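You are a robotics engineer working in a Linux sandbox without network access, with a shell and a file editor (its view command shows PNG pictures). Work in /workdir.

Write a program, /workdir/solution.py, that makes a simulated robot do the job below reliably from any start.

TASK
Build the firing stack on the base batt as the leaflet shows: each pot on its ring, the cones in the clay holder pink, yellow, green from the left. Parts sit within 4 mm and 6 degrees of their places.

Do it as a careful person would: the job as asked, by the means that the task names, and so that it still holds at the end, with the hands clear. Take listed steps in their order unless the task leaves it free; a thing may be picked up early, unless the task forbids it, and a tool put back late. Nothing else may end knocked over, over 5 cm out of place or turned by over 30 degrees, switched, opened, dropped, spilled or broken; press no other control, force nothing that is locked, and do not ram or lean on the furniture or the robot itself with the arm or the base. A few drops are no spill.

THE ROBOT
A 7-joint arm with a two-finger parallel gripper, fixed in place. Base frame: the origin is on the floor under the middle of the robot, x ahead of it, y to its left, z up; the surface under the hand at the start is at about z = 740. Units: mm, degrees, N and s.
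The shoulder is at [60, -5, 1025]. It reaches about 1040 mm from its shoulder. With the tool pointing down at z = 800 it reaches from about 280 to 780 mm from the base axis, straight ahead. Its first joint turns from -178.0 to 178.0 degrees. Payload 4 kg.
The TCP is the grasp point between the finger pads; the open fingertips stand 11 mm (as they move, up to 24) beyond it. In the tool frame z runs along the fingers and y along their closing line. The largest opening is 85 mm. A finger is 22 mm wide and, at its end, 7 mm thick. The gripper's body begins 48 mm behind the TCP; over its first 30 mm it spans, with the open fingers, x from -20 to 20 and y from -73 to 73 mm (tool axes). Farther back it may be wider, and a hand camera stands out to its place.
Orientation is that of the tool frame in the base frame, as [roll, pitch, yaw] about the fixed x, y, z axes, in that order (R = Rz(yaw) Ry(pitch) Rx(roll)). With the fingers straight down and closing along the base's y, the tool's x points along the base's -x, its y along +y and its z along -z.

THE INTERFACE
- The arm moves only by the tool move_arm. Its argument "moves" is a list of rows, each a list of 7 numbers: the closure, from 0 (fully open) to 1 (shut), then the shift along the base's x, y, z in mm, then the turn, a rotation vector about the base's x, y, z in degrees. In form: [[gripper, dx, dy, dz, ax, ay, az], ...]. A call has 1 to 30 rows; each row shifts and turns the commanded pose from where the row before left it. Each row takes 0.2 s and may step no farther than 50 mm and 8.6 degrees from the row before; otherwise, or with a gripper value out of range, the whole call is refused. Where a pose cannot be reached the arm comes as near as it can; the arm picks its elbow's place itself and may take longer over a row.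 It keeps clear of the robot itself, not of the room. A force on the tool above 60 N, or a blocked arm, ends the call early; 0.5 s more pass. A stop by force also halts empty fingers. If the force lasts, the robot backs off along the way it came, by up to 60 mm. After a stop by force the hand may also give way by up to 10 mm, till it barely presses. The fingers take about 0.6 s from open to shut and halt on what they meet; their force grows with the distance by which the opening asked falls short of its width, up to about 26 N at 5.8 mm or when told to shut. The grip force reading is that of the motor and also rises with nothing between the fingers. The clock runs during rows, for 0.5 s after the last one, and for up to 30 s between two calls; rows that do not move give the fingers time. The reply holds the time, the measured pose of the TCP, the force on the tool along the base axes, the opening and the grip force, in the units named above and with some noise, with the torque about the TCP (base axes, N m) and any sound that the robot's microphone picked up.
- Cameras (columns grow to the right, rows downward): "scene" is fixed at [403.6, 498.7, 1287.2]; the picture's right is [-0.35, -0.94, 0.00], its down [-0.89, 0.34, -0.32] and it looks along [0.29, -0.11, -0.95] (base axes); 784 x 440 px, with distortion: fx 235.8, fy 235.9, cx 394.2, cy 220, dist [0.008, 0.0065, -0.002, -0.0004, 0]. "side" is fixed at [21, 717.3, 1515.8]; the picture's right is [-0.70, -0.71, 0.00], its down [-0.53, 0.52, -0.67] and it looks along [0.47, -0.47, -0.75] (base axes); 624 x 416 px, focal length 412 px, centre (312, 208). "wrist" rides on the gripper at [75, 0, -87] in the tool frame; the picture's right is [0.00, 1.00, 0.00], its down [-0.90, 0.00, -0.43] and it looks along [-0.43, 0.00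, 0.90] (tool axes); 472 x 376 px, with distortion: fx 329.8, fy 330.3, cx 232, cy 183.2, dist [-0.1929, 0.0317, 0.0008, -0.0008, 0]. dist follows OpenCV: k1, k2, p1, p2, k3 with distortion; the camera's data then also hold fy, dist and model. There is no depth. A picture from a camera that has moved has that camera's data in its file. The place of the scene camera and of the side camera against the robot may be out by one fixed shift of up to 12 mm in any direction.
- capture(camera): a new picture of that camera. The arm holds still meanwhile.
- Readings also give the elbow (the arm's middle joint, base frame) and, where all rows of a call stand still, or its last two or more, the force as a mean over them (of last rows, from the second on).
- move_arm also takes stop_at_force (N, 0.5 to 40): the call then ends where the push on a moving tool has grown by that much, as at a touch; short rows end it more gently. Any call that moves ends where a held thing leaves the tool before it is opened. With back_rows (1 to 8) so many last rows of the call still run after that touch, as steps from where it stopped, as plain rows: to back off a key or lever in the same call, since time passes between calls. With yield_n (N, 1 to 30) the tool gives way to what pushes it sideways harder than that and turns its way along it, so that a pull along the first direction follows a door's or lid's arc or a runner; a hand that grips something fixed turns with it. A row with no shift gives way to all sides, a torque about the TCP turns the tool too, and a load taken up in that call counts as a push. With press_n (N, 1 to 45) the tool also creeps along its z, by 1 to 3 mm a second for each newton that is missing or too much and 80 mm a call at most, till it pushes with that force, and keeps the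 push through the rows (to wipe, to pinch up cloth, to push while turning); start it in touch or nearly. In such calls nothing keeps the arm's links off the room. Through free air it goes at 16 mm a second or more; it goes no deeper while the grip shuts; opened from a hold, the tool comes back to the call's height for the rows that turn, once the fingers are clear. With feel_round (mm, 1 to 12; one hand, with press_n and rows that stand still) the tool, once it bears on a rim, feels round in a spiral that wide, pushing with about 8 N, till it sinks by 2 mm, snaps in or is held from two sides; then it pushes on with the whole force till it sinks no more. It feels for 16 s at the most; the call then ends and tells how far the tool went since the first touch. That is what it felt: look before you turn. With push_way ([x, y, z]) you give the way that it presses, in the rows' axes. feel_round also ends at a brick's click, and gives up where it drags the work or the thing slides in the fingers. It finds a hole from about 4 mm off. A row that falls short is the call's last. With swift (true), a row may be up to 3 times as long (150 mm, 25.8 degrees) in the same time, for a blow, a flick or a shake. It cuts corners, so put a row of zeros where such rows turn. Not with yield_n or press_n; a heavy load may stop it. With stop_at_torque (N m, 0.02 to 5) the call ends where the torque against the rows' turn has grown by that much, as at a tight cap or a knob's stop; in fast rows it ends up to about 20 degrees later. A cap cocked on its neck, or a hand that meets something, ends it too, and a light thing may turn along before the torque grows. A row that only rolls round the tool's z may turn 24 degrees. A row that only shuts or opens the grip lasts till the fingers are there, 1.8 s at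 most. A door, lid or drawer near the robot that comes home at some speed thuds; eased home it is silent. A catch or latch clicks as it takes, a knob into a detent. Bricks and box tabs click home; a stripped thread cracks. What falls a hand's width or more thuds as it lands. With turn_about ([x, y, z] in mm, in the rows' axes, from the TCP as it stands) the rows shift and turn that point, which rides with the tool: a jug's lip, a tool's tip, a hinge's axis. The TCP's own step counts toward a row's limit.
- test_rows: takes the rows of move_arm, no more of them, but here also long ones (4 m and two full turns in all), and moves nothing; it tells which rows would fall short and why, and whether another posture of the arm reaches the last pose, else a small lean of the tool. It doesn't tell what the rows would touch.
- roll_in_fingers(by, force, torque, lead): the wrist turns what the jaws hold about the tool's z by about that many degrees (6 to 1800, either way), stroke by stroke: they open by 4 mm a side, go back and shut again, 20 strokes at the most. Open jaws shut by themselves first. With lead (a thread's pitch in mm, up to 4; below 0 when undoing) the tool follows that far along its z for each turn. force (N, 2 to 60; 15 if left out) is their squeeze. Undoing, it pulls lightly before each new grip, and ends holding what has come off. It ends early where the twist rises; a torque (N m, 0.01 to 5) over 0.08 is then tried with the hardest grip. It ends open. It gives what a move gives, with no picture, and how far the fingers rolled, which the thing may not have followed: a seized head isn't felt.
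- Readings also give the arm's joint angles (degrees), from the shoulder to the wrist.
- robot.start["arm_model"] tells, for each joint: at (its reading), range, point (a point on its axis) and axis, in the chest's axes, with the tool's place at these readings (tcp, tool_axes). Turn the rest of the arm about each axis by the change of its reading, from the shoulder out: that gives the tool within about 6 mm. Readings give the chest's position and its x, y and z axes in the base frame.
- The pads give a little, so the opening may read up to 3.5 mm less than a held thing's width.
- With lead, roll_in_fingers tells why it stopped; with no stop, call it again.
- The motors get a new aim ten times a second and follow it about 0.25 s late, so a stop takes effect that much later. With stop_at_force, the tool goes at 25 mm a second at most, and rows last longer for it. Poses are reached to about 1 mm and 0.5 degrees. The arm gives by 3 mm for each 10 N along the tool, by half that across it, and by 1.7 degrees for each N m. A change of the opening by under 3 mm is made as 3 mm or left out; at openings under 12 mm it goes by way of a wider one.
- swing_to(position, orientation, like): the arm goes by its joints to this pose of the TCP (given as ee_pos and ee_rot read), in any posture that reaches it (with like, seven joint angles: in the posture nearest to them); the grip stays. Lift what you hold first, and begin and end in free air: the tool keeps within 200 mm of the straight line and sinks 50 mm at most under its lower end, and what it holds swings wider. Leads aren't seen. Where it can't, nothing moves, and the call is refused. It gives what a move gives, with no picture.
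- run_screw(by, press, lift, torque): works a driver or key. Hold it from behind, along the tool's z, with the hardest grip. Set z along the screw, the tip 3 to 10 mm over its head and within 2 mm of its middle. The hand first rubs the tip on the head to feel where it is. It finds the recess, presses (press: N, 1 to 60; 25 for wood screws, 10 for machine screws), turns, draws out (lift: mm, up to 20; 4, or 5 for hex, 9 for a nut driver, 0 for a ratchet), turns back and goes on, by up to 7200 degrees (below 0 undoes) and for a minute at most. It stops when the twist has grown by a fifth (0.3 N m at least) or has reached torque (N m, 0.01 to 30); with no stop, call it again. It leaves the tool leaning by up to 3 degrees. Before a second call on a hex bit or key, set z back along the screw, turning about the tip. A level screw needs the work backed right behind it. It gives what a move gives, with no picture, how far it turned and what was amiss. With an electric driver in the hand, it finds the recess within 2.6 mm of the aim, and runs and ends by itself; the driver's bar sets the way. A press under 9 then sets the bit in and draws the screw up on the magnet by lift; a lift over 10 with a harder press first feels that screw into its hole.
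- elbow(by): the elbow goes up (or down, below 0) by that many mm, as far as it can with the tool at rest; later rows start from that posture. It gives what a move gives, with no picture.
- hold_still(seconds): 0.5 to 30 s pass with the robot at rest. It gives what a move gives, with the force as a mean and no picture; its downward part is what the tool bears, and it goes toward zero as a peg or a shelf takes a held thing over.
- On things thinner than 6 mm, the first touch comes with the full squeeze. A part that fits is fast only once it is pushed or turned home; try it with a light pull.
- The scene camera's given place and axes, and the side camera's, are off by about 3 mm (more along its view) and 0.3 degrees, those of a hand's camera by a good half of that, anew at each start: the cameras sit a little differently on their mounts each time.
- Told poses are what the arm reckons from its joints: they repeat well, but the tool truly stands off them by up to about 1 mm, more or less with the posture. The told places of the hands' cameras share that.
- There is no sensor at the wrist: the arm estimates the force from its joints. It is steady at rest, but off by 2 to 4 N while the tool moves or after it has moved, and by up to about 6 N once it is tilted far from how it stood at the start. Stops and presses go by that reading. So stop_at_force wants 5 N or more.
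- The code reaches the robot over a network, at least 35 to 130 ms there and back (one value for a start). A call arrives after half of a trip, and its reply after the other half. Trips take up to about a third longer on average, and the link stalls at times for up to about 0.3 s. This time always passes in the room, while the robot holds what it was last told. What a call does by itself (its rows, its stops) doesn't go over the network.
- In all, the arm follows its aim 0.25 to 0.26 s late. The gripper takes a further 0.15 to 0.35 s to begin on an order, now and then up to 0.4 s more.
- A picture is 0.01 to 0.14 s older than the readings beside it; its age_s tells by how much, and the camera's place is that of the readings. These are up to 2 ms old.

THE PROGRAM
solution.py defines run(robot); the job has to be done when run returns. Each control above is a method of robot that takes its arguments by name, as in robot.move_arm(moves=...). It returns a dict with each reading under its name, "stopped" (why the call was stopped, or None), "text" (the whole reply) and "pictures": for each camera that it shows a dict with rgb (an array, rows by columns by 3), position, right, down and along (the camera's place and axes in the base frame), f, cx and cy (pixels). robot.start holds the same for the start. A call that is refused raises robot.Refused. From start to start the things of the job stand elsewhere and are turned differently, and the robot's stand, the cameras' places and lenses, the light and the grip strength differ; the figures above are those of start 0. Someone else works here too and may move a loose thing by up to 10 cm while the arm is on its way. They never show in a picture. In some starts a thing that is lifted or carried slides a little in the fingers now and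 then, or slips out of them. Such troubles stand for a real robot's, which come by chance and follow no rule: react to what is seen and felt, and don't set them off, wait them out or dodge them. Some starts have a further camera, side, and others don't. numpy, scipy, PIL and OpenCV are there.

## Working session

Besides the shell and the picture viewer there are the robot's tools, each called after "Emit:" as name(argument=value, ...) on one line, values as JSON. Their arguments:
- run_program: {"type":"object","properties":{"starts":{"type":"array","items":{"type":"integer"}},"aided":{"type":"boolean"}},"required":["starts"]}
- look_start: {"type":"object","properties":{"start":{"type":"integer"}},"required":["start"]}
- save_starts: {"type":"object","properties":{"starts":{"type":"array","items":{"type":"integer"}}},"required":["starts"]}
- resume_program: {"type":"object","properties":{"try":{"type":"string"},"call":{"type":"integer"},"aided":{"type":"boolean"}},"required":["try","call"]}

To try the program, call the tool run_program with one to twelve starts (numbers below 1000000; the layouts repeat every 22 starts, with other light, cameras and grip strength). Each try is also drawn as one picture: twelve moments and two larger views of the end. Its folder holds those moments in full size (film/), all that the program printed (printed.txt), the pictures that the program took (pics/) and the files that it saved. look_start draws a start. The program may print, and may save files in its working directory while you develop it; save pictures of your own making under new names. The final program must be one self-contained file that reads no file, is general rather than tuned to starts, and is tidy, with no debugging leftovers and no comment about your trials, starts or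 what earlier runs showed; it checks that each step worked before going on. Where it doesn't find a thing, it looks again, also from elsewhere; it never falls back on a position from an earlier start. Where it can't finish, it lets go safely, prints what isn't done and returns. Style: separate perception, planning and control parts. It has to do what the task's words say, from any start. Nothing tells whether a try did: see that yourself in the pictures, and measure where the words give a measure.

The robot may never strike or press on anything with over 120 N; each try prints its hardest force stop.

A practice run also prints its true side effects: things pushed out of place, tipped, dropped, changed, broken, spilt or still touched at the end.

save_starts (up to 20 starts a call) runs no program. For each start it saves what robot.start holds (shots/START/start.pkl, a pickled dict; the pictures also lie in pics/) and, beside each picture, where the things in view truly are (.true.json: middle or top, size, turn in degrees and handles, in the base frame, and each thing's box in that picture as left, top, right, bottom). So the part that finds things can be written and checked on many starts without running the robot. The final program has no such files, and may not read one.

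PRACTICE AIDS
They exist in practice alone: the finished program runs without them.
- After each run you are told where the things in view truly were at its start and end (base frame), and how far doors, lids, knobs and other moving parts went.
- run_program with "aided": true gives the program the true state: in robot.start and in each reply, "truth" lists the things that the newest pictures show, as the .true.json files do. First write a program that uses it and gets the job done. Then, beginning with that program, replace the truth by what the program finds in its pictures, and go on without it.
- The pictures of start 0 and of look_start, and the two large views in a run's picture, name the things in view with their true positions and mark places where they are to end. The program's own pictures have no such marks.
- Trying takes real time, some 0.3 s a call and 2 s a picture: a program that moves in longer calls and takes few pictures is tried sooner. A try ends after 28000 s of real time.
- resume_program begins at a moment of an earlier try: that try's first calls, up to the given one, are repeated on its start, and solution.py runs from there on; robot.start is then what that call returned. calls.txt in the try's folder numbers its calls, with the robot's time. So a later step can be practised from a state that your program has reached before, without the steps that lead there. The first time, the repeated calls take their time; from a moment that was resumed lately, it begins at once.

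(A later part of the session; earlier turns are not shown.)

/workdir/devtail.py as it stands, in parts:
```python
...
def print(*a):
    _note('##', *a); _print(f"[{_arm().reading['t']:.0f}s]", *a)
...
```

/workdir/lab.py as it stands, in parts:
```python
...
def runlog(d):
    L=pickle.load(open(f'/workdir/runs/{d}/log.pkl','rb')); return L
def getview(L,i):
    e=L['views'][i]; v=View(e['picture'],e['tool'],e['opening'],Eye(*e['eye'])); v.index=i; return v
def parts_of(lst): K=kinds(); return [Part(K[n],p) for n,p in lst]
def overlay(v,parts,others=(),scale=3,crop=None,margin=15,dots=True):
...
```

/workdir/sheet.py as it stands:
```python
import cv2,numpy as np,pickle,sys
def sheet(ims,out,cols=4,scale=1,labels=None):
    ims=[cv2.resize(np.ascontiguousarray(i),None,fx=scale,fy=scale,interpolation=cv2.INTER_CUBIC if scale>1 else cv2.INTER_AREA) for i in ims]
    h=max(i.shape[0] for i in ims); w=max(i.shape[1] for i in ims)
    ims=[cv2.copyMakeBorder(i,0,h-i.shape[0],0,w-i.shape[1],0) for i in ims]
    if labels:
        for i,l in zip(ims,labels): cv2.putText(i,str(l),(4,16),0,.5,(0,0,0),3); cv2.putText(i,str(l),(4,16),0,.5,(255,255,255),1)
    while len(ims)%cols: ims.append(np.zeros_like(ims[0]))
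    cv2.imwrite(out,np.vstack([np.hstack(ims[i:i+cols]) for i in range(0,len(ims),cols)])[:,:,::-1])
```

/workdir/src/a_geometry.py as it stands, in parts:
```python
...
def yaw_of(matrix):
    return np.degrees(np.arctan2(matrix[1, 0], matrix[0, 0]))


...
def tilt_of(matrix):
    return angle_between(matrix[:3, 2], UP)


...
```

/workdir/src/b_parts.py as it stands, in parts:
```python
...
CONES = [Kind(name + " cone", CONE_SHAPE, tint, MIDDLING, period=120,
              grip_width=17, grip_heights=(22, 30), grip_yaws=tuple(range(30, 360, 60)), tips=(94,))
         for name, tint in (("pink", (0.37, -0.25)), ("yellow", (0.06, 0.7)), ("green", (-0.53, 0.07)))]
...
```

Emit:
run_program(starts=[1104,1111,77777,1102,1112,1113,1114,1115,1116,1117,1118,1119], aided=true)

```text
start 1104: the program ran to its end; ended at 549 s after 356 calls; force stops 0; side effects: none; picture: runs/036_start1104/film.png
truly, at the start (base frame, mm): base batt middle [459.0, 276.0, 752.0], turned -45.0 degrees; tall kiln prop middle [526.0, 109.0, 787.0], turned 139.0 degrees; tall kiln prop middle [121.0, 528.0, 787.0], turned -86.0 degrees; tall kiln prop middle [221.0, 312.0, 787.0], turned -62.0 degrees; short kiln prop middle [576.0, -17.0, 773.0], turned 14.0 degrees; short kiln prop middle [526.0, 40.0, 773.0], turned 96.0 degrees; short kiln prop middle [693.0, -82.0, 773.0], turned 111.0 degrees; slotted shelf middle [350.0, 496.0, 762.0], turned -46.0 degrees; slotted shelf middle [732.0, 148.0, 762.0], turned -46.0 degrees; cone holder middle [656.0, 300.0, 747.0], turned -98.0 degrees; firing cone middle [616.0, 378.0, 769.0], turned -171.0 degrees; firing cone middle [524.0, 504.0, 769.0], turned -70.0 degrees; firing cone middle [524.0, 386.0, 769.0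], turned -43.0 degrees; salt jar middle [184.0, 390.0, 761.0], turned -119.0 degrees; salt jar lid middle [100.0, 457.0, 753.0], turned -51.0 degrees; bud vase middle [827.0, -41.0, 773.0], turned -95.0 degrees
truly, at the end (base frame, mm): base batt middle [459.0, 276.0, 752.0], turned -45.0 degrees; tall kiln prop middle [361.0, 295.0, 803.0], turned 168.0 degrees; tall kiln prop middle [500.0, 317.0, 803.0], turned -131.0 degrees; tall kiln prop middle [477.0, 178.0, 803.0], turned -107.0 degrees; short kiln prop middle [477.0, 178.0, 875.0], turned 44.0 degrees; short kiln prop middle [500.0, 318.0, 875.0], turned 126.0 degrees; short kiln prop middle [361.0, 295.0, 875.0], turned 157.0 degrees; slotted shelf middle [459.0, 276.0, 896.0], turned -45.0 degrees; slotted shelf middle [460.0, 277.0, 838.0], turned -45.0 degrees; cone holder middle [425.0, 242.0, 763.0], turned -45.0 degrees; firing cone middle [403.0, 258.0, 790.0], turned -165.0 degrees; firing cone middle [425.0, 242.0, 790.0], turned -46.0 degrees; firing cone middle [447.0, 220.0, 790.0], turned -46.0 degrees; salt jar middle [430.0, 340.0, 777.0], turned -150.0 degrees; salt jar lid middle [430.0, 340.0, 804.0], turned -96.0 degrees; bud vase middle [522.0, 247.0, 789.0], turned -65.0 degrees
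[549s] The stack is built.

start 1111: the program ran to its end; ended at 549 s after 359 calls; force stops 0; side effects: none; picture: runs/036_start1111/film.png
truly, at the start (base frame, mm): base batt middle [473.0, -8.0, 752.0], turned -1.0 degrees; tall kiln prop middle [365.0, 302.0, 787.0], turned 161.0 degrees; tall kiln prop middle [547.0, 400.0, 787.0], turned -34.0 degrees; tall kiln prop middle [358.0, 152.0, 787.0], turned -119.0 degrees; short kiln prop middle [493.0, -122.0, 773.0], turned 112.0 degrees; short kiln prop middle [369.0, -189.0, 773.0], turned -168.0 degrees; short kiln prop middle [524.0, -191.0, 773.0], turned 27.0 degrees; slotted shelf middle [625.0, 216.0, 762.0], turned -89.0 degrees; slotted shelf middle [633.0, -342.0, 762.0], turned -91.0 degrees; cone holder middle [663.0, -132.0, 747.0], turned -109.0 degrees; firing cone middle [732.0, -69.0, 769.0], turned 86.0 degrees; firing cone middle [734.0, -10.0, 769.0], turned 142.0 degrees; firing cone middle [734.0, 102.0, 769.0], turned 9.0 degrees; salt jar middle [460.0, 293.0, 761.0], turned -151.0 degrees; salt jar lid middle [412.0, 418.0, 753.0], turned -19.0 degrees; bud vase middle [448.0, -438.0, 773.0], turned 131.0 degrees
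truly, at the end (base frame, mm): base batt middle [473.0, -8.0, 752.0], turned -1.0 degrees; tall kiln prop middle [390.0, -64.0, 803.0], turned 100.0 degrees; tall kiln prop middle [474.0, 50.0, 803.0], turned -65.0 degrees; tall kiln prop middle [555.0, -65.0, 803.0], turned -150.0 degrees; short kiln prop middle [555.0, -66.0, 875.0], turned 126.0 degrees; short kiln prop middle [474.0, 50.0, 875.0], turned -124.0 degrees; short kiln prop middle [390.0, -64.0, 875.0], turned 41.0 degrees; slotted shelf middle [474.0, -8.0, 896.0], turned -1.0 degrees; slotted shelf middle [473.0, -7.0, 838.0], turned -1.0 degrees; cone holder middle [474.0, -57.0, 763.0], turned -1.0 degrees; firing cone middle [443.0, -61.0, 790.0], turned 119.0 degrees; firing cone middle [472.0, -61.0, 790.0], turned 119.0 degrees; firing cone middle [503.0, -62.0, 790.0], turned 119.0 degrees; salt jar middle [408.0, 18.0, 777.0], turned 178.0 degrees; salt jar lid middle [408.0, 17.0, 804.0], turned -65.0 degrees; bud vase middle [540.0, 16.0, 789.0], turned 175.0 degrees
[549s] The stack is built.

start 77777: the program ran to its end; ended at 530 s after 350 calls; force stops 0; side effects: none; picture: runs/036_start77777/film.png
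truly, at the start (base frame, mm): base batt middle [487.0, -182.0, 752.0], turned -131.0 degrees; tall kiln prop middle [599.0, -66.0, 787.0], turned 49.0 degrees; tall kiln prop middle [510.0, 88.0, 787.0], turned -119.0 degrees; tall kiln prop middle [650.0, 242.0, 787.0], turned 37.0 degrees; short kiln prop middle [319.0, -241.0, 773.0], turned 23.0 degrees; short kiln prop middle [86.0, -387.0, 773.0], turned 10.0 degrees; short kiln prop middle [209.0, -304.0, 773.0], turned 15.0 degrees; slotted shelf middle [798.0, -26.0, 762.0], turned -122.0 degrees; slotted shelf middle [396.0, -435.0, 762.0], turned -143.0 degrees; cone holder middle [545.0, -348.0, 747.0], turned 149.0 degrees; firing cone middle [639.0, -212.0, 769.0], turned -140.0 degrees; firing cone middle [608.0, -306.0, 769.0], turned 156.0 degrees; firing cone middle [688.0, -276.0, 769.0], turned -77.0 degrees; salt jar middle [771.0, 186.0, 761.0], turned -127.0 degrees; salt jar lid middle [697.0, 77.0, 753.0], turned 127.0 degrees; bud vase middle [265.0, -369.0, 773.0], turned -107.0 degrees
truly, at the end (base frame, mm): base batt middle [487.0, -182.0, 752.0], turned -131.0 degrees; tall kiln prop middle [531.0, -220.0, 803.0], turned 38.0 degrees; tall kiln prop middle [390.0, -207.0, 803.0], turned -160.0 degrees; tall kiln prop middle [499.0, -83.0, 803.0], turned 11.0 degrees; short kiln prop middle [530.0, -221.0, 875.0], turned 42.0 degrees; short kiln prop middle [498.0, -83.0, 875.0], turned 89.0 degrees; short kiln prop middle [390.0, -207.0, 875.0], turned 49.0 degrees; slotted shelf middle [488.0, -182.0, 838.0], turned -131.0 degrees; slotted shelf middle [487.0, -183.0, 896.0], turned -130.0 degrees; cone holder middle [452.0, -149.0, 763.0], turned -132.0 degrees; firing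 cone middle [471.0, -127.0, 790.0], turned -130.0 degrees; firing cone middle [446.0, -149.0, 790.0], turned 109.0 degrees; firing cone middle [430.0, -166.0, 790.0], turned -11.0 degrees; salt jar middle [549.0, -148.0, 777.0], turned -153.0 degrees; salt jar lid middle [549.0, -148.0, 804.0], turned 101.0 degrees; bud vase middle [461.0, -247.0, 789.0], turned -74.0 degrees
[530s] The stack is built.

start 1102: the program ran to its end; ended at 887 s after 520 calls; force stops 0; side effects: none; picture: runs/036_start1102/film.png
truly, at the start (base frame, mm): base batt middle [555.0, -309.0, 752.0], turned -142.0 degrees; tall kiln prop middle [417.0, -272.0, 787.0], turned -147.0 degrees; tall kiln prop middle [662.0, -204.0, 787.0], turned -44.0 degrees; tall kiln prop middle [753.0, -13.0, 787.0], turned 98.0 degrees; short kiln prop middle [410.0, -416.0, 773.0], turned -77.0 degrees; short kiln prop middle [270.0, -442.0, 773.0], turned -31.0 degrees; short kiln prop middle [491.0, -192.0, 773.0], turned -121.0 degrees; slotted shelf middle [856.0, -134.0, 762.0], turned -139.0 degrees; slotted shelf middle [467.0, -561.0, 762.0], turned -140.0 degrees; cone holder middle [647.0, -496.0, 747.0], turned -40.0 degrees; firing cone middle [755.0, -428.0, 769.0], turned 25.0 degrees; firing cone middle [725.0, -259.0, 769.0], turned 147.0 degrees; firing cone middle [803.0, -363.0, 769.0], turned -121.0 degrees; salt jar middle [624.0, -113.0, 761.0], turned -132.0 degrees; salt jar lid middle [685.0, -58.0, 753.0], turned 65.0 degrees; bud vase middle [285.0, -610.0, 773.0], turned -134.0 degrees
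truly, at the end (base frame, mm): base batt middle [555.0, -309.0, 752.0], turned -142.0 degrees; tall kiln prop middle [591.0, -354.0, 803.0], turned -137.0 degrees; tall kiln prop middle [585.0, -213.0, 803.0], turned -53.0 degrees; tall kiln prop middle [455.0, -315.0, 803.0], turned 61.0 degrees; short kiln prop middle [591.0, -355.0, 875.0], turned -54.0 degrees; short kiln prop middle [585.0, -213.0, 875.0], turned 7.0 degrees; short kiln prop middle [455.0, -316.0, 875.0], turned -143.0 degrees; slotted shelf middle [556.0, -309.0, 838.0], turned -142.0 degrees; slotted shelf middle [555.0, -309.0, 896.0], turned -142.0 degrees; cone holder middle [525.0, -270.0, 763.0], turned -142.0 degrees; firing cone middle [548.0, -246.0, 790.0], turned -22.0 degrees; firing cone middle [525.0, -269.0, 790.0], turned -142.0 degrees; firing cone middle [500.0, -283.0, 790.0], turned -22.0 degrees; salt jar middle [623.0, -287.0, 777.0], turned -154.0 degrees; salt jar lid middle [622.0, -287.0, 804.0], turned 43.0 degrees; bud vase middle [518.0, -368.0, 789.0], turned -93.0 degrees
[102s] Setback: the pink cone does not sit right.
[198s] Setback: the pink cone slipped out of the fingers.
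[422s] Setback: the pink cone does not come to lie within reach.
[886s] The stack is built.

start 1112: the program ran to its end; ended at 780 s after 471 calls; force stops 0; side effects: none; picture: runs/036_start1112/film.png
truly, at the start (base frame, mm): base batt middle [469.0, 84.0, 752.0], turned -98.0 degrees; tall kiln prop middle [705.0, 103.0, 787.0], turned -2.0 degrees; tall kiln prop middle [383.0, 430.0, 787.0], turned -17.0 degrees; tall kiln prop middle [333.0, 434.0, 787.0], turned -30.0 degrees; short kiln prop middle [436.0, -283.0, 773.0], turned 86.0 degrees; short kiln prop middle [402.0, -60.0, 773.0], turned 26.0 degrees; short kiln prop middle [377.0, -287.0, 773.0], turned -30.0 degrees; slotted shelf middle [590.0, 359.0, 762.0], turned -87.0 degrees; slotted shelf middle [611.0, -188.0, 762.0], turned -96.0 degrees; cone holder middle [652.0, 30.0, 747.0], turned 162.0 degrees; firing cone middle [649.0, 142.0, 769.0], turned 95.0 degrees; firing cone middle [711.0, 193.0, 769.0], turned 99.0 degrees; firing cone middle [725.0, 145.0, 769.0], turned 8.0 degrees; salt jar middle [453.0, 297.0, 761.0], turned 74.0 degrees; salt jar lid middle [336.0, 137.0, 753.0], turned 1.0 degrees; bud vase middle [313.0, -297.0, 773.0], turned 170.0 degrees
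truly, at the end (base frame, mm): base batt middle [469.0, 84.0, 752.0], turned -98.0 degrees; tall kiln prop middle [424.0, 173.0, 803.0], turned 20.0 degrees; tall kiln prop middle [526.0, 76.0, 803.0], turned -55.0 degrees; tall kiln prop middle [401.0, 10.0, 803.0], turned -83.0 degrees; short kiln prop middle [423.0, 173.0, 875.0], turned 154.0 degrees; short kiln prop middle [526.0, 76.0, 875.0], turned 49.0 degrees; short kiln prop middle [401.0, 10.0, 875.0], turned 22.0 degrees; slotted shelf middle [469.0, 84.0, 838.0], turned -98.0 degrees; slotted shelf middle [469.0, 84.0, 896.0], turned -98.0 degrees; cone holder middle [421.0, 90.0, 763.0], turned -98.0 degrees; firing cone middle [420.0, 118.0, 790.0], turned 143.0 degrees; firing cone middle [416.0, 89.0, 790.0], turned 142.0 degrees; salt jar middle [502.0, 146.0, 777.0], turned 51.0 degrees; salt jar lid middle [502.0, 146.0, 804.0], turned -7.0 degrees; bud vase middle [483.0, 16.0, 789.0], turned -108.0 degrees; drip dish middle [502.0, 146.0, 847.0], turned -144.0 degrees
[197s] Setback: the vase does not stay in place.
[420s] Setback: the hand met something on its way to the cup.
[494s] Setback: the bowl has moved.
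[583s] Setback: the short prop does not stay in place.
[644s] Setback: the short prop does not stay in place.
[673s] Setback: the short prop does not stay in place.
[780s] The stack is built.

start 1113: the program ran to its end; ended at 544 s after 354 calls; force stops 0; side effects: none; picture: runs/036_start1113/film.png
truly, at the start (base frame, mm): base batt middle [475.0, -193.0, 752.0], turned -133.0 degrees; tall kiln prop middle [523.0, -48.0, 787.0], turned -120.0 degrees; tall kiln prop middle [310.0, -84.0, 787.0], turned 119.0 degrees; tall kiln prop middle [580.0, 144.0, 787.0], turned -15.0 degrees; short kiln prop middle [176.0, -256.0, 773.0], turned -173.0 degrees; short kiln prop middle [140.0, -422.0, 773.0], turned 84.0 degrees; short kiln prop middle [227.0, -547.0, 773.0], turned -138.0 degrees; slotted shelf middle [719.0, -47.0, 762.0], turned -133.0 degrees; slotted shelf middle [359.0, -443.0, 762.0], turned -128.0 degrees; cone holder middle [563.0, -364.0, 747.0], turned -138.0 degrees; firing cone middle [549.0, -288.0, 769.0], turned -129.0 degrees; firing cone middle [652.0, -209.0, 769.0], turned -136.0 degrees; firing cone middle [658.0, -332.0, 769.0], turned 47.0 degrees; salt jar middle [759.0, 122.0, 761.0], turned -129.0 degrees; salt jar lid middle [435.0, 2.0, 753.0], turned -99.0 degrees; bud vase middle [177.0, -358.0, 773.0], turned -85.0 degrees
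truly, at the end (base frame, mm): base batt middle [475.0, -193.0, 752.0], turned -133.0 degrees; tall kiln prop middle [517.0, -233.0, 803.0], turned -147.0 degrees; tall kiln prop middle [491.0, -94.0, 803.0], turned 105.0 degrees; tall kiln prop middle [378.0, -214.0, 803.0], turned -59.0 degrees; short kiln prop middle [518.0, -233.0, 875.0], turned -142.0 degrees; short kiln prop middle [377.0, -214.0, 875.0], turned 131.0 degrees; short kiln prop middle [491.0, -94.0, 875.0], turned -76.0 degrees; slotted shelf middle [476.0, -193.0, 896.0], turned -133.0 degrees; slotted shelf middle [476.0, -193.0, 838.0], turned -134.0 degrees; cone holder middle [441.0, -159.0, 763.0], turned -133.0 degrees; firing cone middle [461.0, -137.0, 790.0], turned -134.0 degrees; firing cone middle [440.0, -159.0, 790.0], turned -133.0 degrees; firing cone middle [415.0, -179.0, 790.0], turned 107.0 degrees; salt jar middle [538.0, -161.0, 777.0], turned -157.0 degrees; salt jar lid middle [539.0, -162.0, 804.0], turned -112.0 degrees; bud vase middle [447.0, -258.0, 789.0], turned -54.0 degrees
[544s] The stack is built.

start 1114: the program ran to its end; ended at 568 s after 357 calls; force stops 0; side effects: none; picture: runs/036_start1114/film.png
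truly, at the start (base frame, mm): base batt middle [223.0, -474.0, 752.0], turned -179.0 degrees; tall kiln prop middle [661.0, -319.0, 787.0], turned 13.0 degrees; tall kiln prop middle [488.0, -433.0, 787.0], turned 29.0 degrees; tall kiln prop middle [709.0, -477.0, 787.0], turned 122.0 degrees; short kiln prop middle [61.0, -329.0, 773.0], turned 112.0 degrees; short kiln prop middle [-35.0, -345.0, 773.0], turned 64.0 degrees; short kiln prop middle [-162.0, -555.0, 773.0], turned 120.0 degrees; slotted shelf middle [503.0, -573.0, 762.0], turned -175.0 degrees; slotted shelf middle [-5.0, -565.0, 762.0], turned -180.0 degrees; cone holder middle [175.0, -677.0, 747.0], turned -177.0 degrees; firing cone middle [163.0, -618.0, 769.0], turned -157.0 degrees; firing cone middle [296.0, -659.0, 769.0], turned 85.0 degrees; firing cone middle [347.0, -691.0, 769.0], turned 12.0 degrees; salt jar middle [686.0, -556.0, 761.0], turned 163.0 degrees; salt jar lid middle [266.0, -326.0, 753.0], turned 107.0 degrees; bud vase middle [-6.0, -412.0, 773.0], turned 120.0 degrees
truly, at the end (base frame, mm): base batt middle [223.0, -474.0, 752.0], turned -179.0 degrees; tall kiln prop middle [224.0, -532.0, 803.0], turned -30.0 degrees; tall kiln prop middle [305.0, -415.0, 803.0], turned 16.0 degrees; tall kiln prop middle [139.0, -418.0, 803.0], turned 123.0 degrees; short kiln prop middle [224.0, -532.0, 875.0], turned 129.0 degrees; short kiln prop middle [139.0, -419.0, 875.0], turned 96.0 degrees; short kiln prop middle [305.0, -415.0, 875.0], turned 166.0 degrees; slotted shelf middle [223.0, -475.0, 896.0], turned -179.0 degrees; slotted shelf middle [223.0, -474.0, 838.0], turned -179.0 degrees; cone holder middle [222.0, -425.0, 763.0], turned -179.0 degrees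; firing cone middle [252.0, -424.0, 790.0], turned -179.0 degrees; firing cone middle [222.0, -425.0, 790.0], turned -178.0 degrees; firing cone middle [195.0, -421.0, 790.0], turned -59.0 degrees; salt jar middle [289.0, -497.0, 777.0], turned -163.0 degrees; salt jar lid middle [290.0, -497.0, 804.0], turned 94.0 degrees; bud vase middle [157.0, -499.0, 789.0], turned 136.0 degrees
[568s] The stack is built.

start 1115: the program ran to its end; ended at 611 s after 377 calls; force stops 0; side effects: none; picture: runs/036_start1115/film.png
truly, at the start (base frame, mm): base batt middle [561.0, -95.0, 752.0], turned -137.0 degrees; tall kiln prop middle [674.0, -251.0, 787.0], turned 72.0 degrees; tall kiln prop middle [426.0, 16.0, 787.0], turned -128.0 degrees; tall kiln prop middle [793.0, 340.0, 787.0], turned -84.0 degrees; short kiln prop middle [359.0, -434.0, 773.0], turned 30.0 degrees; short kiln prop middle [469.0, -12.0, 773.0], turned -125.0 degrees; short kiln prop middle [433.0, -157.0, 773.0], turned -38.0 degrees; slotted shelf middle [801.0, 55.0, 762.0], turned -135.0 degrees; slotted shelf middle [467.0, -332.0, 762.0], turned -135.0 degrees; cone holder middle [601.0, -222.0, 747.0], turned -134.0 degrees; firing cone middle [663.0, -304.0, 769.0], turned -73.0 degrees; firing cone middle [732.0, -186.0, 769.0], turned 12.0 degrees; firing cone middle [813.0, -84.0, 769.0], turned -27.0 degrees; salt jar middle [879.0, 188.0, 761.0], turned 118.0 degrees; salt jar lid middle [708.0, 186.0, 753.0], turned 111.0 degrees; bud vase middle [268.0, -360.0, 773.0], turned -20.0 degrees
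truly, at the end (base frame, mm): base batt middle [561.0, -95.0, 752.0], turned -137.0 degrees; tall kiln prop middle [461.0, -109.0, 803.0], turned 84.0 degrees; tall kiln prop middle [601.0, -137.0, 803.0], turned -146.0 degrees; tall kiln prop middle [584.0, 4.0, 803.0], turned -71.0 degrees; short kiln prop middle [584.0, 4.0, 875.0], turned 88.0 degrees; short kiln prop middle [462.0, -109.0, 875.0], turned -157.0 degrees; short kiln prop middle [601.0, -137.0, 875.0], turned -25.0 degrees; slotted shelf middle [563.0, -95.0, 896.0], turned -137.0 degrees; slotted shelf middle [561.0, -95.0, 838.0], turned -137.0 degrees; cone holder middle [528.0, -60.0, 763.0], turned -137.0 degrees; firing cone middle [548.0, -34.0, 790.0], turned -17.0 degrees; firing cone middle [523.0, -58.0, 790.0], turned 103.0 degrees; firing cone middle [501.0, -79.0, 790.0], turned 103.0 degrees; salt jar middle [626.0, -67.0, 777.0], turned 59.0 degrees; salt jar lid middle [626.0, -68.0, 804.0], turned 94.0 degrees; bud vase middle [529.0, -158.0, 789.0], turned 23.0 degrees
[81s] Setback: the hand met something on its way to the cone holder.
[611s] The stack is built.

start 1116: the program ran to its end; ended at 582 s after 368 calls; force stops 0; side effects: none; picture: runs/036_start1116/film.png
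truly, at the start (base frame, mm): base batt middle [585.0, -144.0, 752.0], turned -138.0 degrees; tall kiln prop middle [735.0, 88.0, 787.0], turned -57.0 degrees; tall kiln prop middle [518.0, 4.0, 787.0], turned 78.0 degrees; tall kiln prop middle [636.0, 102.0, 787.0], turned 33.0 degrees; short kiln prop middle [208.0, -411.0, 773.0], turned 85.0 degrees; short kiln prop middle [624.0, -294.0, 773.0], turned -62.0 degrees; short kiln prop middle [209.0, -301.0, 773.0], turned 61.0 degrees; slotted shelf middle [840.0, -56.0, 762.0], turned -131.0 degrees; slotted shelf middle [455.0, -395.0, 762.0], turned -141.0 degrees; cone holder middle [601.0, -404.0, 747.0], turned -153.0 degrees; firing cone middle [749.0, -315.0, 769.0], turned 33.0 degrees; firing cone middle [723.0, -345.0, 769.0], turned -132.0 degrees; firing cone middle [688.0, -301.0, 769.0], turned 104.0 degrees; salt jar middle [730.0, 197.0, 761.0], turned -15.0 degrees; salt jar lid middle [903.0, 172.0, 753.0], turned 115.0 degrees; bud vase middle [249.0, -353.0, 773.0], turned 132.0 degrees
truly, at the end (base frame, mm): base batt middle [585.0, -144.0, 752.0], turned -138.0 degrees; tall kiln prop middle [486.0, -157.0, 803.0], turned -90.0 degrees; tall kiln prop middle [624.0, -187.0, 803.0], turned 60.0 degrees; tall kiln prop middle [608.0, -45.0, 803.0], turned 15.0 degrees; short kiln prop middle [608.0, -46.0, 875.0], turned 159.0 degrees; short kiln prop middle [486.0, -158.0, 875.0], turned -50.0 degrees; short kiln prop middle [625.0, -187.0, 875.0], turned 103.0 degrees; slotted shelf middle [585.0, -144.0, 896.0], turned -137.0 degrees; slotted shelf middle [586.0, -143.0, 838.0], turned -138.0 degrees; cone holder middle [552.0, -108.0, 763.0], turned -138.0 degrees; firing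 cone middle [569.0, -87.0, 790.0], turned 103.0 degrees; firing cone middle [550.0, -103.0, 790.0], turned -16.0 degrees; firing cone middle [530.0, -128.0, 790.0], turned -138.0 degrees; salt jar middle [651.0, -117.0, 777.0], turned -47.0 degrees; salt jar lid middle [651.0, -117.0, 804.0], turned 52.0 degrees; bud vase middle [552.0, -206.0, 789.0], turned 175.0 degrees
[582s] The stack is built.

start 1117: the program ran to its end; ended at 537 s after 353 calls; force stops 0; side effects: none; picture: runs/036_start1117/film.png
truly, at the start (base frame, mm): base batt middle [394.0, 329.0, 752.0], turned -35.0 degrees; tall kiln prop middle [477.0, 540.0, 787.0], turned 174.0 degrees; tall kiln prop middle [265.0, 421.0, 787.0], turned 130.0 degrees; tall kiln prop middle [133.0, 422.0, 787.0], turned 117.0 degrees; short kiln prop middle [525.0, -20.0, 773.0], turned -88.0 degrees; short kiln prop middle [513.0, 499.0, 773.0], turned -165.0 degrees; short kiln prop middle [700.0, -3.0, 773.0], turned -136.0 degrees; slotted shelf middle [324.0, 597.0, 762.0], turned -46.0 degrees; slotted shelf middle [670.0, 185.0, 762.0], turned -62.0 degrees; cone holder middle [598.0, 351.0, 747.0], turned 32.0 degrees; firing cone middle [483.0, 433.0, 769.0], turned -45.0 degrees; firing cone middle [426.0, 490.0, 769.0], turned -45.0 degrees; firing cone middle [455.0, 461.0, 769.0], turned -45.0 degrees; salt jar middle [145.0, 587.0, 761.0], turned 127.0 degrees; salt jar lid middle [280.0, 245.0, 753.0], turned -123.0 degrees; bud vase middle [420.0, 56.0, 773.0], turned -101.0 degrees
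truly, at the end (base frame, mm): base batt middle [394.0, 329.0, 752.0], turned -35.0 degrees; tall kiln prop middle [427.0, 377.0, 803.0], turned 170.0 degrees; tall kiln prop middle [293.0, 330.0, 803.0], turned 124.0 degrees; tall kiln prop middle [429.0, 235.0, 803.0], turned 68.0 degrees; short kiln prop middle [294.0, 330.0, 875.0], turned -33.0 degrees; short kiln prop middle [427.0, 377.0, 875.0], turned -170.0 degrees; short kiln prop middle [429.0, 235.0, 875.0], turned -96.0 degrees; slotted shelf middle [394.0, 330.0, 838.0], turned -35.0 degrees; slotted shelf middle [394.0, 330.0, 896.0], turned -35.0 degrees; cone holder middle [367.0, 289.0, 763.0], turned -35.0 degrees; firing cone middle [343.0, 306.0, 790.0], turned -35.0 degrees; firing cone middle [367.0, 284.0, 790.0], turned -156.0 degrees; firing cone middle [392.0, 272.0, 790.0], turned -36.0 degrees; salt jar middle [354.0, 387.0, 777.0], turned 92.0 degrees; salt jar lid middle [354.0, 387.0, 804.0], turned -112.0 degrees; bud vase middle [462.0, 311.0, 789.0], turned -76.0 degrees
[537s] The stack is built.

start 1118: the program ran to its end; ended at 552 s after 358 calls; force stops 0; side effects: none; picture: runs/036_start1118/film.png
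truly, at the start (base frame, mm): base batt middle [258.0, -458.0, 752.0], turned 177.0 degrees; tall kiln prop middle [663.0, -476.0, 787.0], turned -172.0 degrees; tall kiln prop middle [361.0, -665.0, 787.0], turned 150.0 degrees; tall kiln prop middle [465.0, -309.0, 787.0], turned -109.0 degrees; short kiln prop middle [-8.0, -347.0, 773.0], turned 45.0 degrees; short kiln prop middle [-137.0, -368.0, 773.0], turned 143.0 degrees; short kiln prop middle [172.0, -344.0, 773.0], turned 31.0 degrees; slotted shelf middle [527.0, -557.0, 762.0], turned -177.0 degrees; slotted shelf middle [-1.0, -617.0, 762.0], turned 178.0 degrees; cone holder middle [169.0, -609.0, 747.0], turned -49.0 degrees; firing cone middle [286.0, -606.0, 769.0], turned -172.0 degrees; firing cone middle [366.0, -594.0, 769.0], turned -172.0 degrees; firing cone middle [255.0, -675.0, 769.0], turned -159.0 degrees; salt jar middle [699.0, -411.0, 761.0], turned -82.0 degrees; salt jar lid middle [484.0, -380.0, 753.0], turned -78.0 degrees; bud vase middle [-168.0, -620.0, 773.0], turned -96.0 degrees
truly, at the end (base frame, mm): base batt middle [258.0, -458.0, 752.0], turned 177.0 degrees; tall kiln prop middle [344.0, -406.0, 803.0], turned 170.0 degrees; tall kiln prop middle [178.0, -398.0, 803.0], turned 162.0 degrees; tall kiln prop middle [256.0, -517.0, 803.0], turned -142.0 degrees; short kiln prop middle [178.0, -399.0, 875.0], turned 73.0 degrees; short kiln prop middle [344.0, -406.0, 875.0], turned -159.0 degrees; short kiln prop middle [255.0, -517.0, 875.0], turned 28.0 degrees; slotted shelf middle [259.0, -459.0, 896.0], turned 177.0 degrees; slotted shelf middle [258.0, -459.0, 838.0], turned 177.0 degrees; cone holder middle [260.0, -410.0, 763.0], turned 177.0 degrees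; firing cone middle [291.0, -411.0, 790.0], turned 177.0 degrees; firing cone middle [260.0, -409.0, 790.0], turned 177.0 degrees; firing cone middle [232.0, -404.0, 790.0], turned -62.0 degrees; salt jar middle [323.0, -486.0, 777.0], turned -117.0 degrees; salt jar lid middle [323.0, -485.0, 804.0], turned -96.0 degrees; bud vase middle [191.0, -479.0, 789.0], turned -53.0 degrees
[552s] The stack is built.

start 1119: the program ran to its end; ended at 597 s after 376 calls; force stops 0; side effects: none; picture: runs/036_start1119/film.png
truly, at the start (base frame, mm): base batt middle [405.0, 330.0, 752.0], turned -44.0 degrees; tall kiln prop middle [302.0, 215.0, 787.0], turned -15.0 degrees; tall kiln prop middle [258.0, 271.0, 787.0], turned -53.0 degrees; tall kiln prop middle [286.0, 403.0, 787.0], turned 136.0 degrees; short kiln prop middle [525.0, -21.0, 773.0], turned -108.0 degrees; short kiln prop middle [778.0, 28.0, 773.0], turned 95.0 degrees; short kiln prop middle [382.0, 193.0, 773.0], turned -77.0 degrees; slotted shelf middle [253.0, 563.0, 762.0], turned -39.0 degrees; slotted shelf middle [679.0, 214.0, 762.0], turned -57.0 degrees; cone holder middle [561.0, 359.0, 747.0], turned -69.0 degrees; firing cone middle [489.0, 497.0, 769.0], turned -147.0 degrees; firing cone middle [339.0, 453.0, 769.0], turned -166.0 degrees; firing cone middle [353.0, 628.0, 769.0], turned -39.0 degrees; salt jar middle [-1.0, 554.0, 761.0], turned 62.0 degrees; salt jar lid middle [126.0, 417.0, 753.0], turned -90.0 degrees; bud vase middle [640.0, -60.0, 773.0], turned -88.0 degrees
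truly, at the end (base frame, mm): base batt middle [405.0, 330.0, 752.0], turned -44.0 degrees; tall kiln prop middle [446.0, 371.0, 803.0], turned -15.0 degrees; tall kiln prop middle [425.0, 232.0, 803.0], turned -67.0 degrees; tall kiln prop middle [306.0, 347.0, 803.0], turned 136.0 degrees; short kiln prop middle [307.0, 347.0, 875.0], turned -47.0 degrees; short kiln prop middle [424.0, 231.0, 875.0], turned 126.0 degrees; short kiln prop middle [446.0, 372.0, 875.0], turned -62.0 degrees; slotted shelf middle [405.0, 330.0, 896.0], turned -44.0 degrees; slotted shelf middle [405.0, 329.0, 838.0], turned -44.0 degrees; cone holder middle [372.0, 295.0, 763.0], turned -44.0 degrees; firing cone middle [349.0, 311.0, 790.0], turned -164.0 degrees; firing cone middle [371.0, 290.0, 790.0], turned -164.0 degrees; firing cone middle [393.0, 274.0, 790.0], turned -46.0 degrees; salt jar middle [375.0, 393.0, 777.0], turned 18.0 degrees; salt jar lid middle [374.0, 393.0, 804.0], turned -119.0 degrees; bud vase middle [469.0, 300.0, 789.0], turned -43.0 degrees
[75s] Setback: the cone holder has moved.
[597s] The stack is built.
```

```bash
cd /workdir; python3 ev.py 036 -m; awk '$1>85 && $1<430' runs/036_start1102/notes.txt | cut -c1-170 | grep -v "track inspect\|stack ok\|track locate" | head -120
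```

```text
036_start1102 15 firincone1[-1.  -0.4  0. ] slottshel0[-0.8  0.6  0. ] saltjar0[-0.9  0.3  0. ] yaw 0.0 tilt 0.0
036_start1104 15 firincone2[1.1 1.5 0. ] firincone0[0.7 1.3 0. ] firincone1[-0.   1.5  0. ] yaw 1.0 tilt 0.0
036_start1111 15 firincone2[3.3 0.2 0. ] firincone0[3.3 0.2 0. ] firincone1[2.3 0.7 0. ] yaw 0.0 tilt 0.0
036_start1112 15 shortprop0[ 1.3 -0.9  0. ] firincone2[1.1 0.4 0. ] budvase0[-0.8 -0.9  0. ] yaw 1.0 tilt 0.0
036_start1113 15 conehold0[-1.7  1.1  0. ] firincone0[-1.5  1.1  0. ] firincone2[-1.7  0.2  0. ] yaw 1.0 tilt 0.0
036_start1114 15 slottshel1[0. 1. 0.] saltjar0[ 0.6 -0.1  0. ] firincone2[-0.5  0.2  0. ] yaw 1.0 tilt 0.0
036_start1115 15 slottshel1[-1.5  1.4  0. ] tallprop0[-1.3  0.3  0. ] shortprop0[-1.3  0.3  0. ] yaw 0.0 tilt 0.0
036_start1116 15 firincone0[1.3 0.6 0. ] slottshel0[-1.4 -0.1  0. ] tallprop0[-0.3 -1.2  0. ] yaw 2.0 tilt 0.0
036_start1117 15 firincone0[1.4 1.5 0. ] firincone2[1.  1.7 0. ] firincone1[1.3 1.4 0. ] yaw 1.0 tilt 0.0
036_start1118 15 shortprop1[-0.   2.3  0. ] firincone2[1.1 1.2 0. ] tallprop2[-1.1  1.   0. ] yaw 1.0 tilt 0.0
036_start1119 15 firincone1[0.9 1.3 0. ] budvase0[ 0.7 -1.3  0. ] shortprop0[0.7 1.2 0. ] yaw 2.0 tilt 0.0
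036_start77777 15 firincone2[-2.3  0.2  0. ] conehold0[-1.9  1.1  0. ] firincone0[-1.   1.4  0. ] yaw 1.0 tilt 0.0
budvase0 [-0.14 -0.3   0.    0.  ] [0.53 0.61]
conehold0 [ 0.11  0.78  0.   -0.08] [1.   0.43]
firincone0 [0.39 0.7  0.   0.17] [1.24 0.57]
firincone1 [0.34 0.69 0.   0.08] [0.91 0.55]
firincone2 [ 0.31  0.64  0.   -0.25] [1.4  0.64]
saltjar0 [0.02 0.19 0.   0.  ] [0.57 0.29]
saltlid0 [0.01 0.09 0.   0.  ] [0.41 0.54]
shortprop0 [0.3  0.22 0.   0.  ] [0.68 0.7 ]
shortprop1 [-0.38  0.36  0.    0.  ] [0.39 0.8 ]
shortprop2 [-0.12  0.35  0.    0.  ] [0.54 0.42]
slottshel0 [-0.29  0.46  0.   -0.08] [0.53 0.59]
slottshel1 [-0.17  0.46  0.    0.17] [0.66 0.49]
tallprop0 [0.05 0.19 0.   0.  ] [0.62 0.71]
tallprop1 [-0.47  0.28  0.    0.  ] [0.42 0.62]
tallprop2 [-0.14  0.05  0.    0.  ] [0.54 0.35]
  86.0 v23    track take pink cone ok s0.43 d (0.7 0.9 0.0) (0.4 -0.2 2.2)
  87.7 v23  take pink cone w 16.0 cost 2.0 lean 22 polar (-32 813 817 207) q (-41 74 -25 26 14 62 28) 
  90.7 v24    held pink cone s0.34 d (0.6 0.8 -4.7) (4.7 -2.3 0.2) w 14.8
  92.5 v25    held pink cone s0.35 d (0.4 0.7 -1.6) (3.9 -2.0 0.1) w 14.4
  93.9 v26    held pink cone s0.38 d (-0.1 1.3 -4.6) (2.4 -0.5 -0.1) w 14.4
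  95.3 v27    held pink cone s0.39 d (0.6 0.9 -0.1) (1.7 -1.0 -0.3) w 14.4
  98.9 v27    move STOP stopped in row 14: the force on the tool changed left (-0.4 0.4 -4.4) F (-0.1 -1.7 -1.4) w 14.4 
  98.9 v28    held pink cone s0.25 d (0.0 0.0 0.0) (0.0 -0.0 0.0) w 14.4
  98.9 v28  seat True 
 102.0 v29    track build pink cone LOST s0.30 d (0.0 0.0 0.0) (0.0 -0.0 0.0)
 102.0 v29  ## Setback: the pink cone does not sit right.
 110.2 v31  inspect open 17 holder (-0.2 -0.4 0.6)(0.6 0.2 -0.0) 
 113.2 v32    track approach pink cone LOST s0.22 d (0.0 0.0 0.0) (0.0 -0.0 0.0)
 120.4 v34  examine pink cone s0.00 (546.4 -247.5 789.7) tilt 1 [8s cpu]
 120.4 v34  verify pink cone s0.00  [8s cpu]
 136.2 v37  search pink cone [('(592 -238 762)', 94), ('(587 -235 755)', 0), ('(566 -226 755)', 0)] [7s cpu]
 149.4 v39  examine pink cone s0.70 (567.7 -221.2 760.5) tilt 94 
 149.4 v39  verify pink cone s0.70 (591.3 -237.9 762.6) tilt 94 yaw -125 
 149.4 v39  find_again True pink cone (591.3 -237.9 762.6) tilt 94 [16s cpu]
 149.4 v39  stopover pink cone None 
 149.4 v39  stopover pink cone (np.float64(12.4), '(505 -360 761)') 
 159.4 v40    track approach pink cone ok s0.88 d (0.3 0.4 0.1) (-0.0 0.0 0.2)
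 163.3 v41    track take pink cone ok s0.72 d (0.0 0.8 -0.1) (-0.0 0.0 0.0)
 165.3 v42    track take pink cone ok s0.68 d (-0.1 -0.2 0.0) (-0.2 0.1 0.1)
 167.1 v42  take pink cone w 58.0 cost 12.4 lean 90 polar (-24 552 811 78) q (-8 49 10 80 15 56 -121) STOPOVER 
 170.9 v43    held pink cone s0.85 d (0.3 0.2 0.0) (0.2 -0.3 -0.2) w 58.0
 175.3 v43    move STOP stopped in row 12: the force on the tool changed left (-0.1 0.3 -13.3) F (1.6 1.8 -0.5) w 58.0 
 178.2 v44    track set_aside pink cone ok s0.79 d (0.2 -0.5 0.4) (0.2 0.4 0.0)
 178.2 v44  set_aside (505 -360 761) tilt 94 
 178.2 v44  stopover pink cone (np.float64(4.5), '(730 66 740)') 
 186.4 v45    track approach pink cone ok s0.94 d (-0.3 -0.7 -0.1) (-0.0 0.0 -0.0)
 190.4 v46    track take pink cone ok s0.89 d (-0.1 0.3 -0.1) (-0.0 -0.0 0.0)
 192.1 v47    track take pink cone ok s0.87 d (0.5 -0.3 0.0) (0.1 -0.1 -1.8)
 193.8 v47  take pink cone w 12.8 cost 4.5 lean 60 polar (-45 563 798 263) q (-92 74 -68 78 36 58 72) STOPOVER 
 195.3 v47    move STOP stopped in row 5: the held thing left the tool;  left (263.5 470.4 -74.8) F (-1.5 0.0 -1.7) w 0.0 
 197.8 v47  ## Setback: the pink cone slipped out of the fingers.
 197.8 v47  verify pink cone s0.00  
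 206.7 v50  search pink cone [('(496 -369 761)', 94), ('(492 -368 746)', 94), ('(476 -391 761)', 94)] [11s cpu]
 224.2 v52  examine pink cone s0.56 (470.3 -390.0 757.0) tilt 114 [7s cpu]
 224.2 v52  verify pink cone s0.56 (491.2 -373.7 768.7) tilt 114 yaw -52 [7s cpu]
 224.2 v52  find_again True pink cone (491.2 -373.7 768.7) tilt 114 [19s cpu]
 238.6 v54  inspect open 17 holder (-0.2 -0.3 0.5)(0.7 0.1 -0.0) 
 238.6 v54  stopover pink cone None 
 238.6 v54  stopover pink cone None 
 242.9 v55    track approach pink cone ok s0.76 d (-0.3 -0.2 0.0) (0.0 0.0 -0.3)
 254.2 v55  drag pink cone (479.3 -406.6 768.7) F (-1.9 1.3 -3.6) 
 254.2 v55  verify pink cone s0.00  
 263.3 v58  search pink cone [('(483 -384 746)', 94), ('(487 -381 746)', 94), ('(515 -403 762)', 94)] [12s cpu]
 281.8 v60  examine pink cone s0.80 (460.0 -401.4 744.2) tilt 94 
 281.8 v60  verify pink cone s0.80 (483.2 -384.1 746.2) tilt 94 yaw -53 
 281.8 v60  find_again True pink cone (483.2 -384.1 746.2) tilt 94 [13s cpu]
 281.8 v60  stopover pink cone None 
 281.8 v60  stopover pink cone None 
 286.6 v61    track approach pink cone ok s0.77 d (-0.9 0.1 0.0) (0.0 0.0 0.1)
 292.0 v61    move STOP stopped in row 11: the force on the tool changed left (-0.4 -0.0 -6.2) F (-2.6 1.3 0.2) w 0.0 
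 297.5 v61  drag pink cone (478.4 -418.8 746.2) F (0.3 0.8 -2.1) 
 297.5 v61  verify pink cone s0.00  
 307.3 v64  search pink cone [('(484 -402 746)', 94), ('(494 -393 746)', 94), ('(499 -392 762)', 94)] [13s cpu]
 326.8 v66  examine pink cone s0.79 (461.4 -419.9 744.3) tilt 94 
 326.8 v66  verify pink cone s0.79 (484.4 -402.3 746.3) tilt 94 yaw -53 
 326.8 v66  find_again True pink cone (484.4 -402.3 746.3) tilt 94 [14s cpu]
 326.8 v66  stopover pink cone None 
 326.8 v66  stopover pink cone None 
 331.5 v67    track approach pink cone ok s0.78 d (-0.5 0.2 0.0) (-0.0 -0.0 0.0)
 336.9 v67    move STOP stopped in row 11: the force on the tool changed left (0.0 -0.0 -5.8) F (-0.8 0.2 0.7) w 0.0 
 342.3 v67  drag pink cone (467.0 -432.7 746.3) F (0.0 1.4 -3.1) 
 342.3 v67  verify pink cone s0.00  
 352.2 v70  search pink cone [('(484 -407 746)', 94), ('(472 -422 740)', 0), ('(460 -430 746)', 94)] [14s cpu]
 372.0 v72  examine pink cone s0.87 (460.9 -425.5 744.2) tilt 94 
 372.0 v72  verify pink cone s0.87 (483.5 -407.5 746.2) tilt 94 yaw -51 
 372.0 v72  find_again True pink cone (483.5 -407.5 746.2) tilt 94 [15s cpu]
 372.0 v72  stopover pink cone None 
 372.0 v72  stopover pink cone (np.float64(15.0), '(505 -360 762)') 
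 377.3 v73    track approach pink cone ok s0.95 d (-0.3 0.7 0.1) (-0.0 -0.0 0.0)
 381.5 v74    track take pink cone ok s0.73 d (-0.9 0.3 -0.0) (0.0 -0.0 0.3)
 383.2 v75    track take pink cone ok s0.64 d (0.8 0.5 0.0) (-0.0 0.0 -1.8)
 384.9 v75  take pink cone w 58.0 cost 15.0 lean 90 polar (-47 580 794 176) q (-57 70 -26 41 18 92 -10) STOPOVER 
 387.6 v76    held pink cone s0.90 d (0.0 -1.3 0.4) (-0.6 -0.7 -0.4) w 58.0
 392.0 v76    move STOP stopped in row 12: the force on the tool changed left (-0.5 0.7 -12.9) F (-0.1 0.9 -1.0) w 58.0 
 394.7 v77    track set_aside pink cone ok s0.97 d (0.0 0.1 0.6) (-0.0 -0.0 1.9)
 394.7 v77  set_aside (505 -360 762) tilt 94 
 394.7 v77  stopover pink cone (np.float64(5.3), '(730 66 740)') 
 402.0 v78    track approach pink cone ok s0.93 d (-0.2 -0.1 -0.1) (0.0 0.0 0.1)
 405.9 v79    track take pink cone ok s0.88 d (0.2 -0.3 -0.1) (-0.0 0.0 -0.1)
 407.2 v80    track take pink cone ok s0.75 d (0.3 -0.2 0.0) (0.1 0.0 -0.9)
 408.9 v80  take pink cone w 13.6 cost 5.3 lean 75 polar (-44 565 800 84) q (-62 51 -14 79 -10 52 -81) STOPOVER 
 414.7 v81    held pink cone s0.85 d (-0.0 0.0 -0.0) (-0.1 0.0 -0.1) w 13.6
 419.0 v81    move STOP stopped in row 12: the force on the tool changed left (-0.3 -0.1 -12.7) F (-4.0 1.4 -0.2) w 13.6 
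 421.8 v82    track set_aside pink cone ok s0.91 d (-0.4 -0.4 -0.2) (-0.1 -0.2 -0.6)
 421.8 v82  set_aside (730 66 740) tilt 0 
 421.8 v82  ## Setback: the pink cone does not come to lie within reach.
```

```bash
cd /workdir && grep -B4 -A1 "take pink cone w 16.0 cost 2.0" runs/036_start1102/notes.txt | cut -c1-170; cat > t48.py <<'E'
from lab import *
L=runlog('036_start1102'); row=[]
for i in (21,22,23,24,27,28):
    v=getview(L,i); P=parts_of(L['views'][i]['parts']); h=[p for p in P if p.kind is CONES[0]]
    h[0].pose=[t for t in L['tracks'] if t['view']==i and t['kind']=='pink cone'][-1]['after']
    row.append(overlay(v,h,P,scale=2.5,crop=(180,130,380,360)))
    print(i,[(t['centre'],t['yaw'],t['tilt']) for t in L['views'][i]['truth'] if t['name']=='firing cone' and np.linalg.norm(h[0].middle-t['centre'])<30], h[0].middle, yaw_of(h[0].pose), tilt_of(h[0].pose))
cv2.imwrite('v/a.png',np.vstack([np.hstack(row[:3]),np.hstack(row[3:])])[...,::-1])
E
python3 t48.py
```

```text
  75.8 v20  build holder (0.1 -0.3 1.4)(0.0 0.1 -0.0) 
  80.6 v21    track approach pink cone ok s0.69 d (-2.2 0.2 -0.0) (-0.0 0.0 0.9)
  84.5 v22    track take pink cone ok s0.54 d (-0.2 0.2 0.0) (-0.0 -0.0 0.0)
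  86.0 v23    track take pink cone ok s0.43 d (0.7 0.9 0.0) (0.4 -0.2 2.2)
  87.7 v23  take pink cone w 16.0 cost 2.0 lean 22 polar (-32 813 817 207) q (-41 74 -25 26 14 62 28) 
  90.7 v24    held pink cone s0.34 d (0.6 0.8 -4.7) (4.7 -2.3 0.2) w 14.8
21 [([755.0, -428.0, 769.0], 25.0, 0)] [ 755.26 -430.86  768.86] 24.941626279424494 0.015493906450037492
22 [([755.0, -428.0, 769.0], 25.0, 0)] [ 755.1  -430.68  768.9 ] 24.953896457582047 0.03252888647550068
23 [([755.0, -427.0, 769.0], 28.0, 0)] [ 755.68 -429.93  768.91] 27.154510612535223 0.4706269239545675
24 [([543.0, -247.0, 826.0], 112.0, 1)] [ 546.35 -247.8   822.75] 97.95228661174414 5.142564828826893
27 [([543.0, -249.0, 813.0], 113.0, 11)] [ 546.73 -247.94  803.53] 97.6869454437626 2.178493800025885
28 [([543.0, -251.0, 799.0], 113.0, 13)] [ 546.47 -249.99  789.52] 97.62606611089703 0.24442083356386382
```

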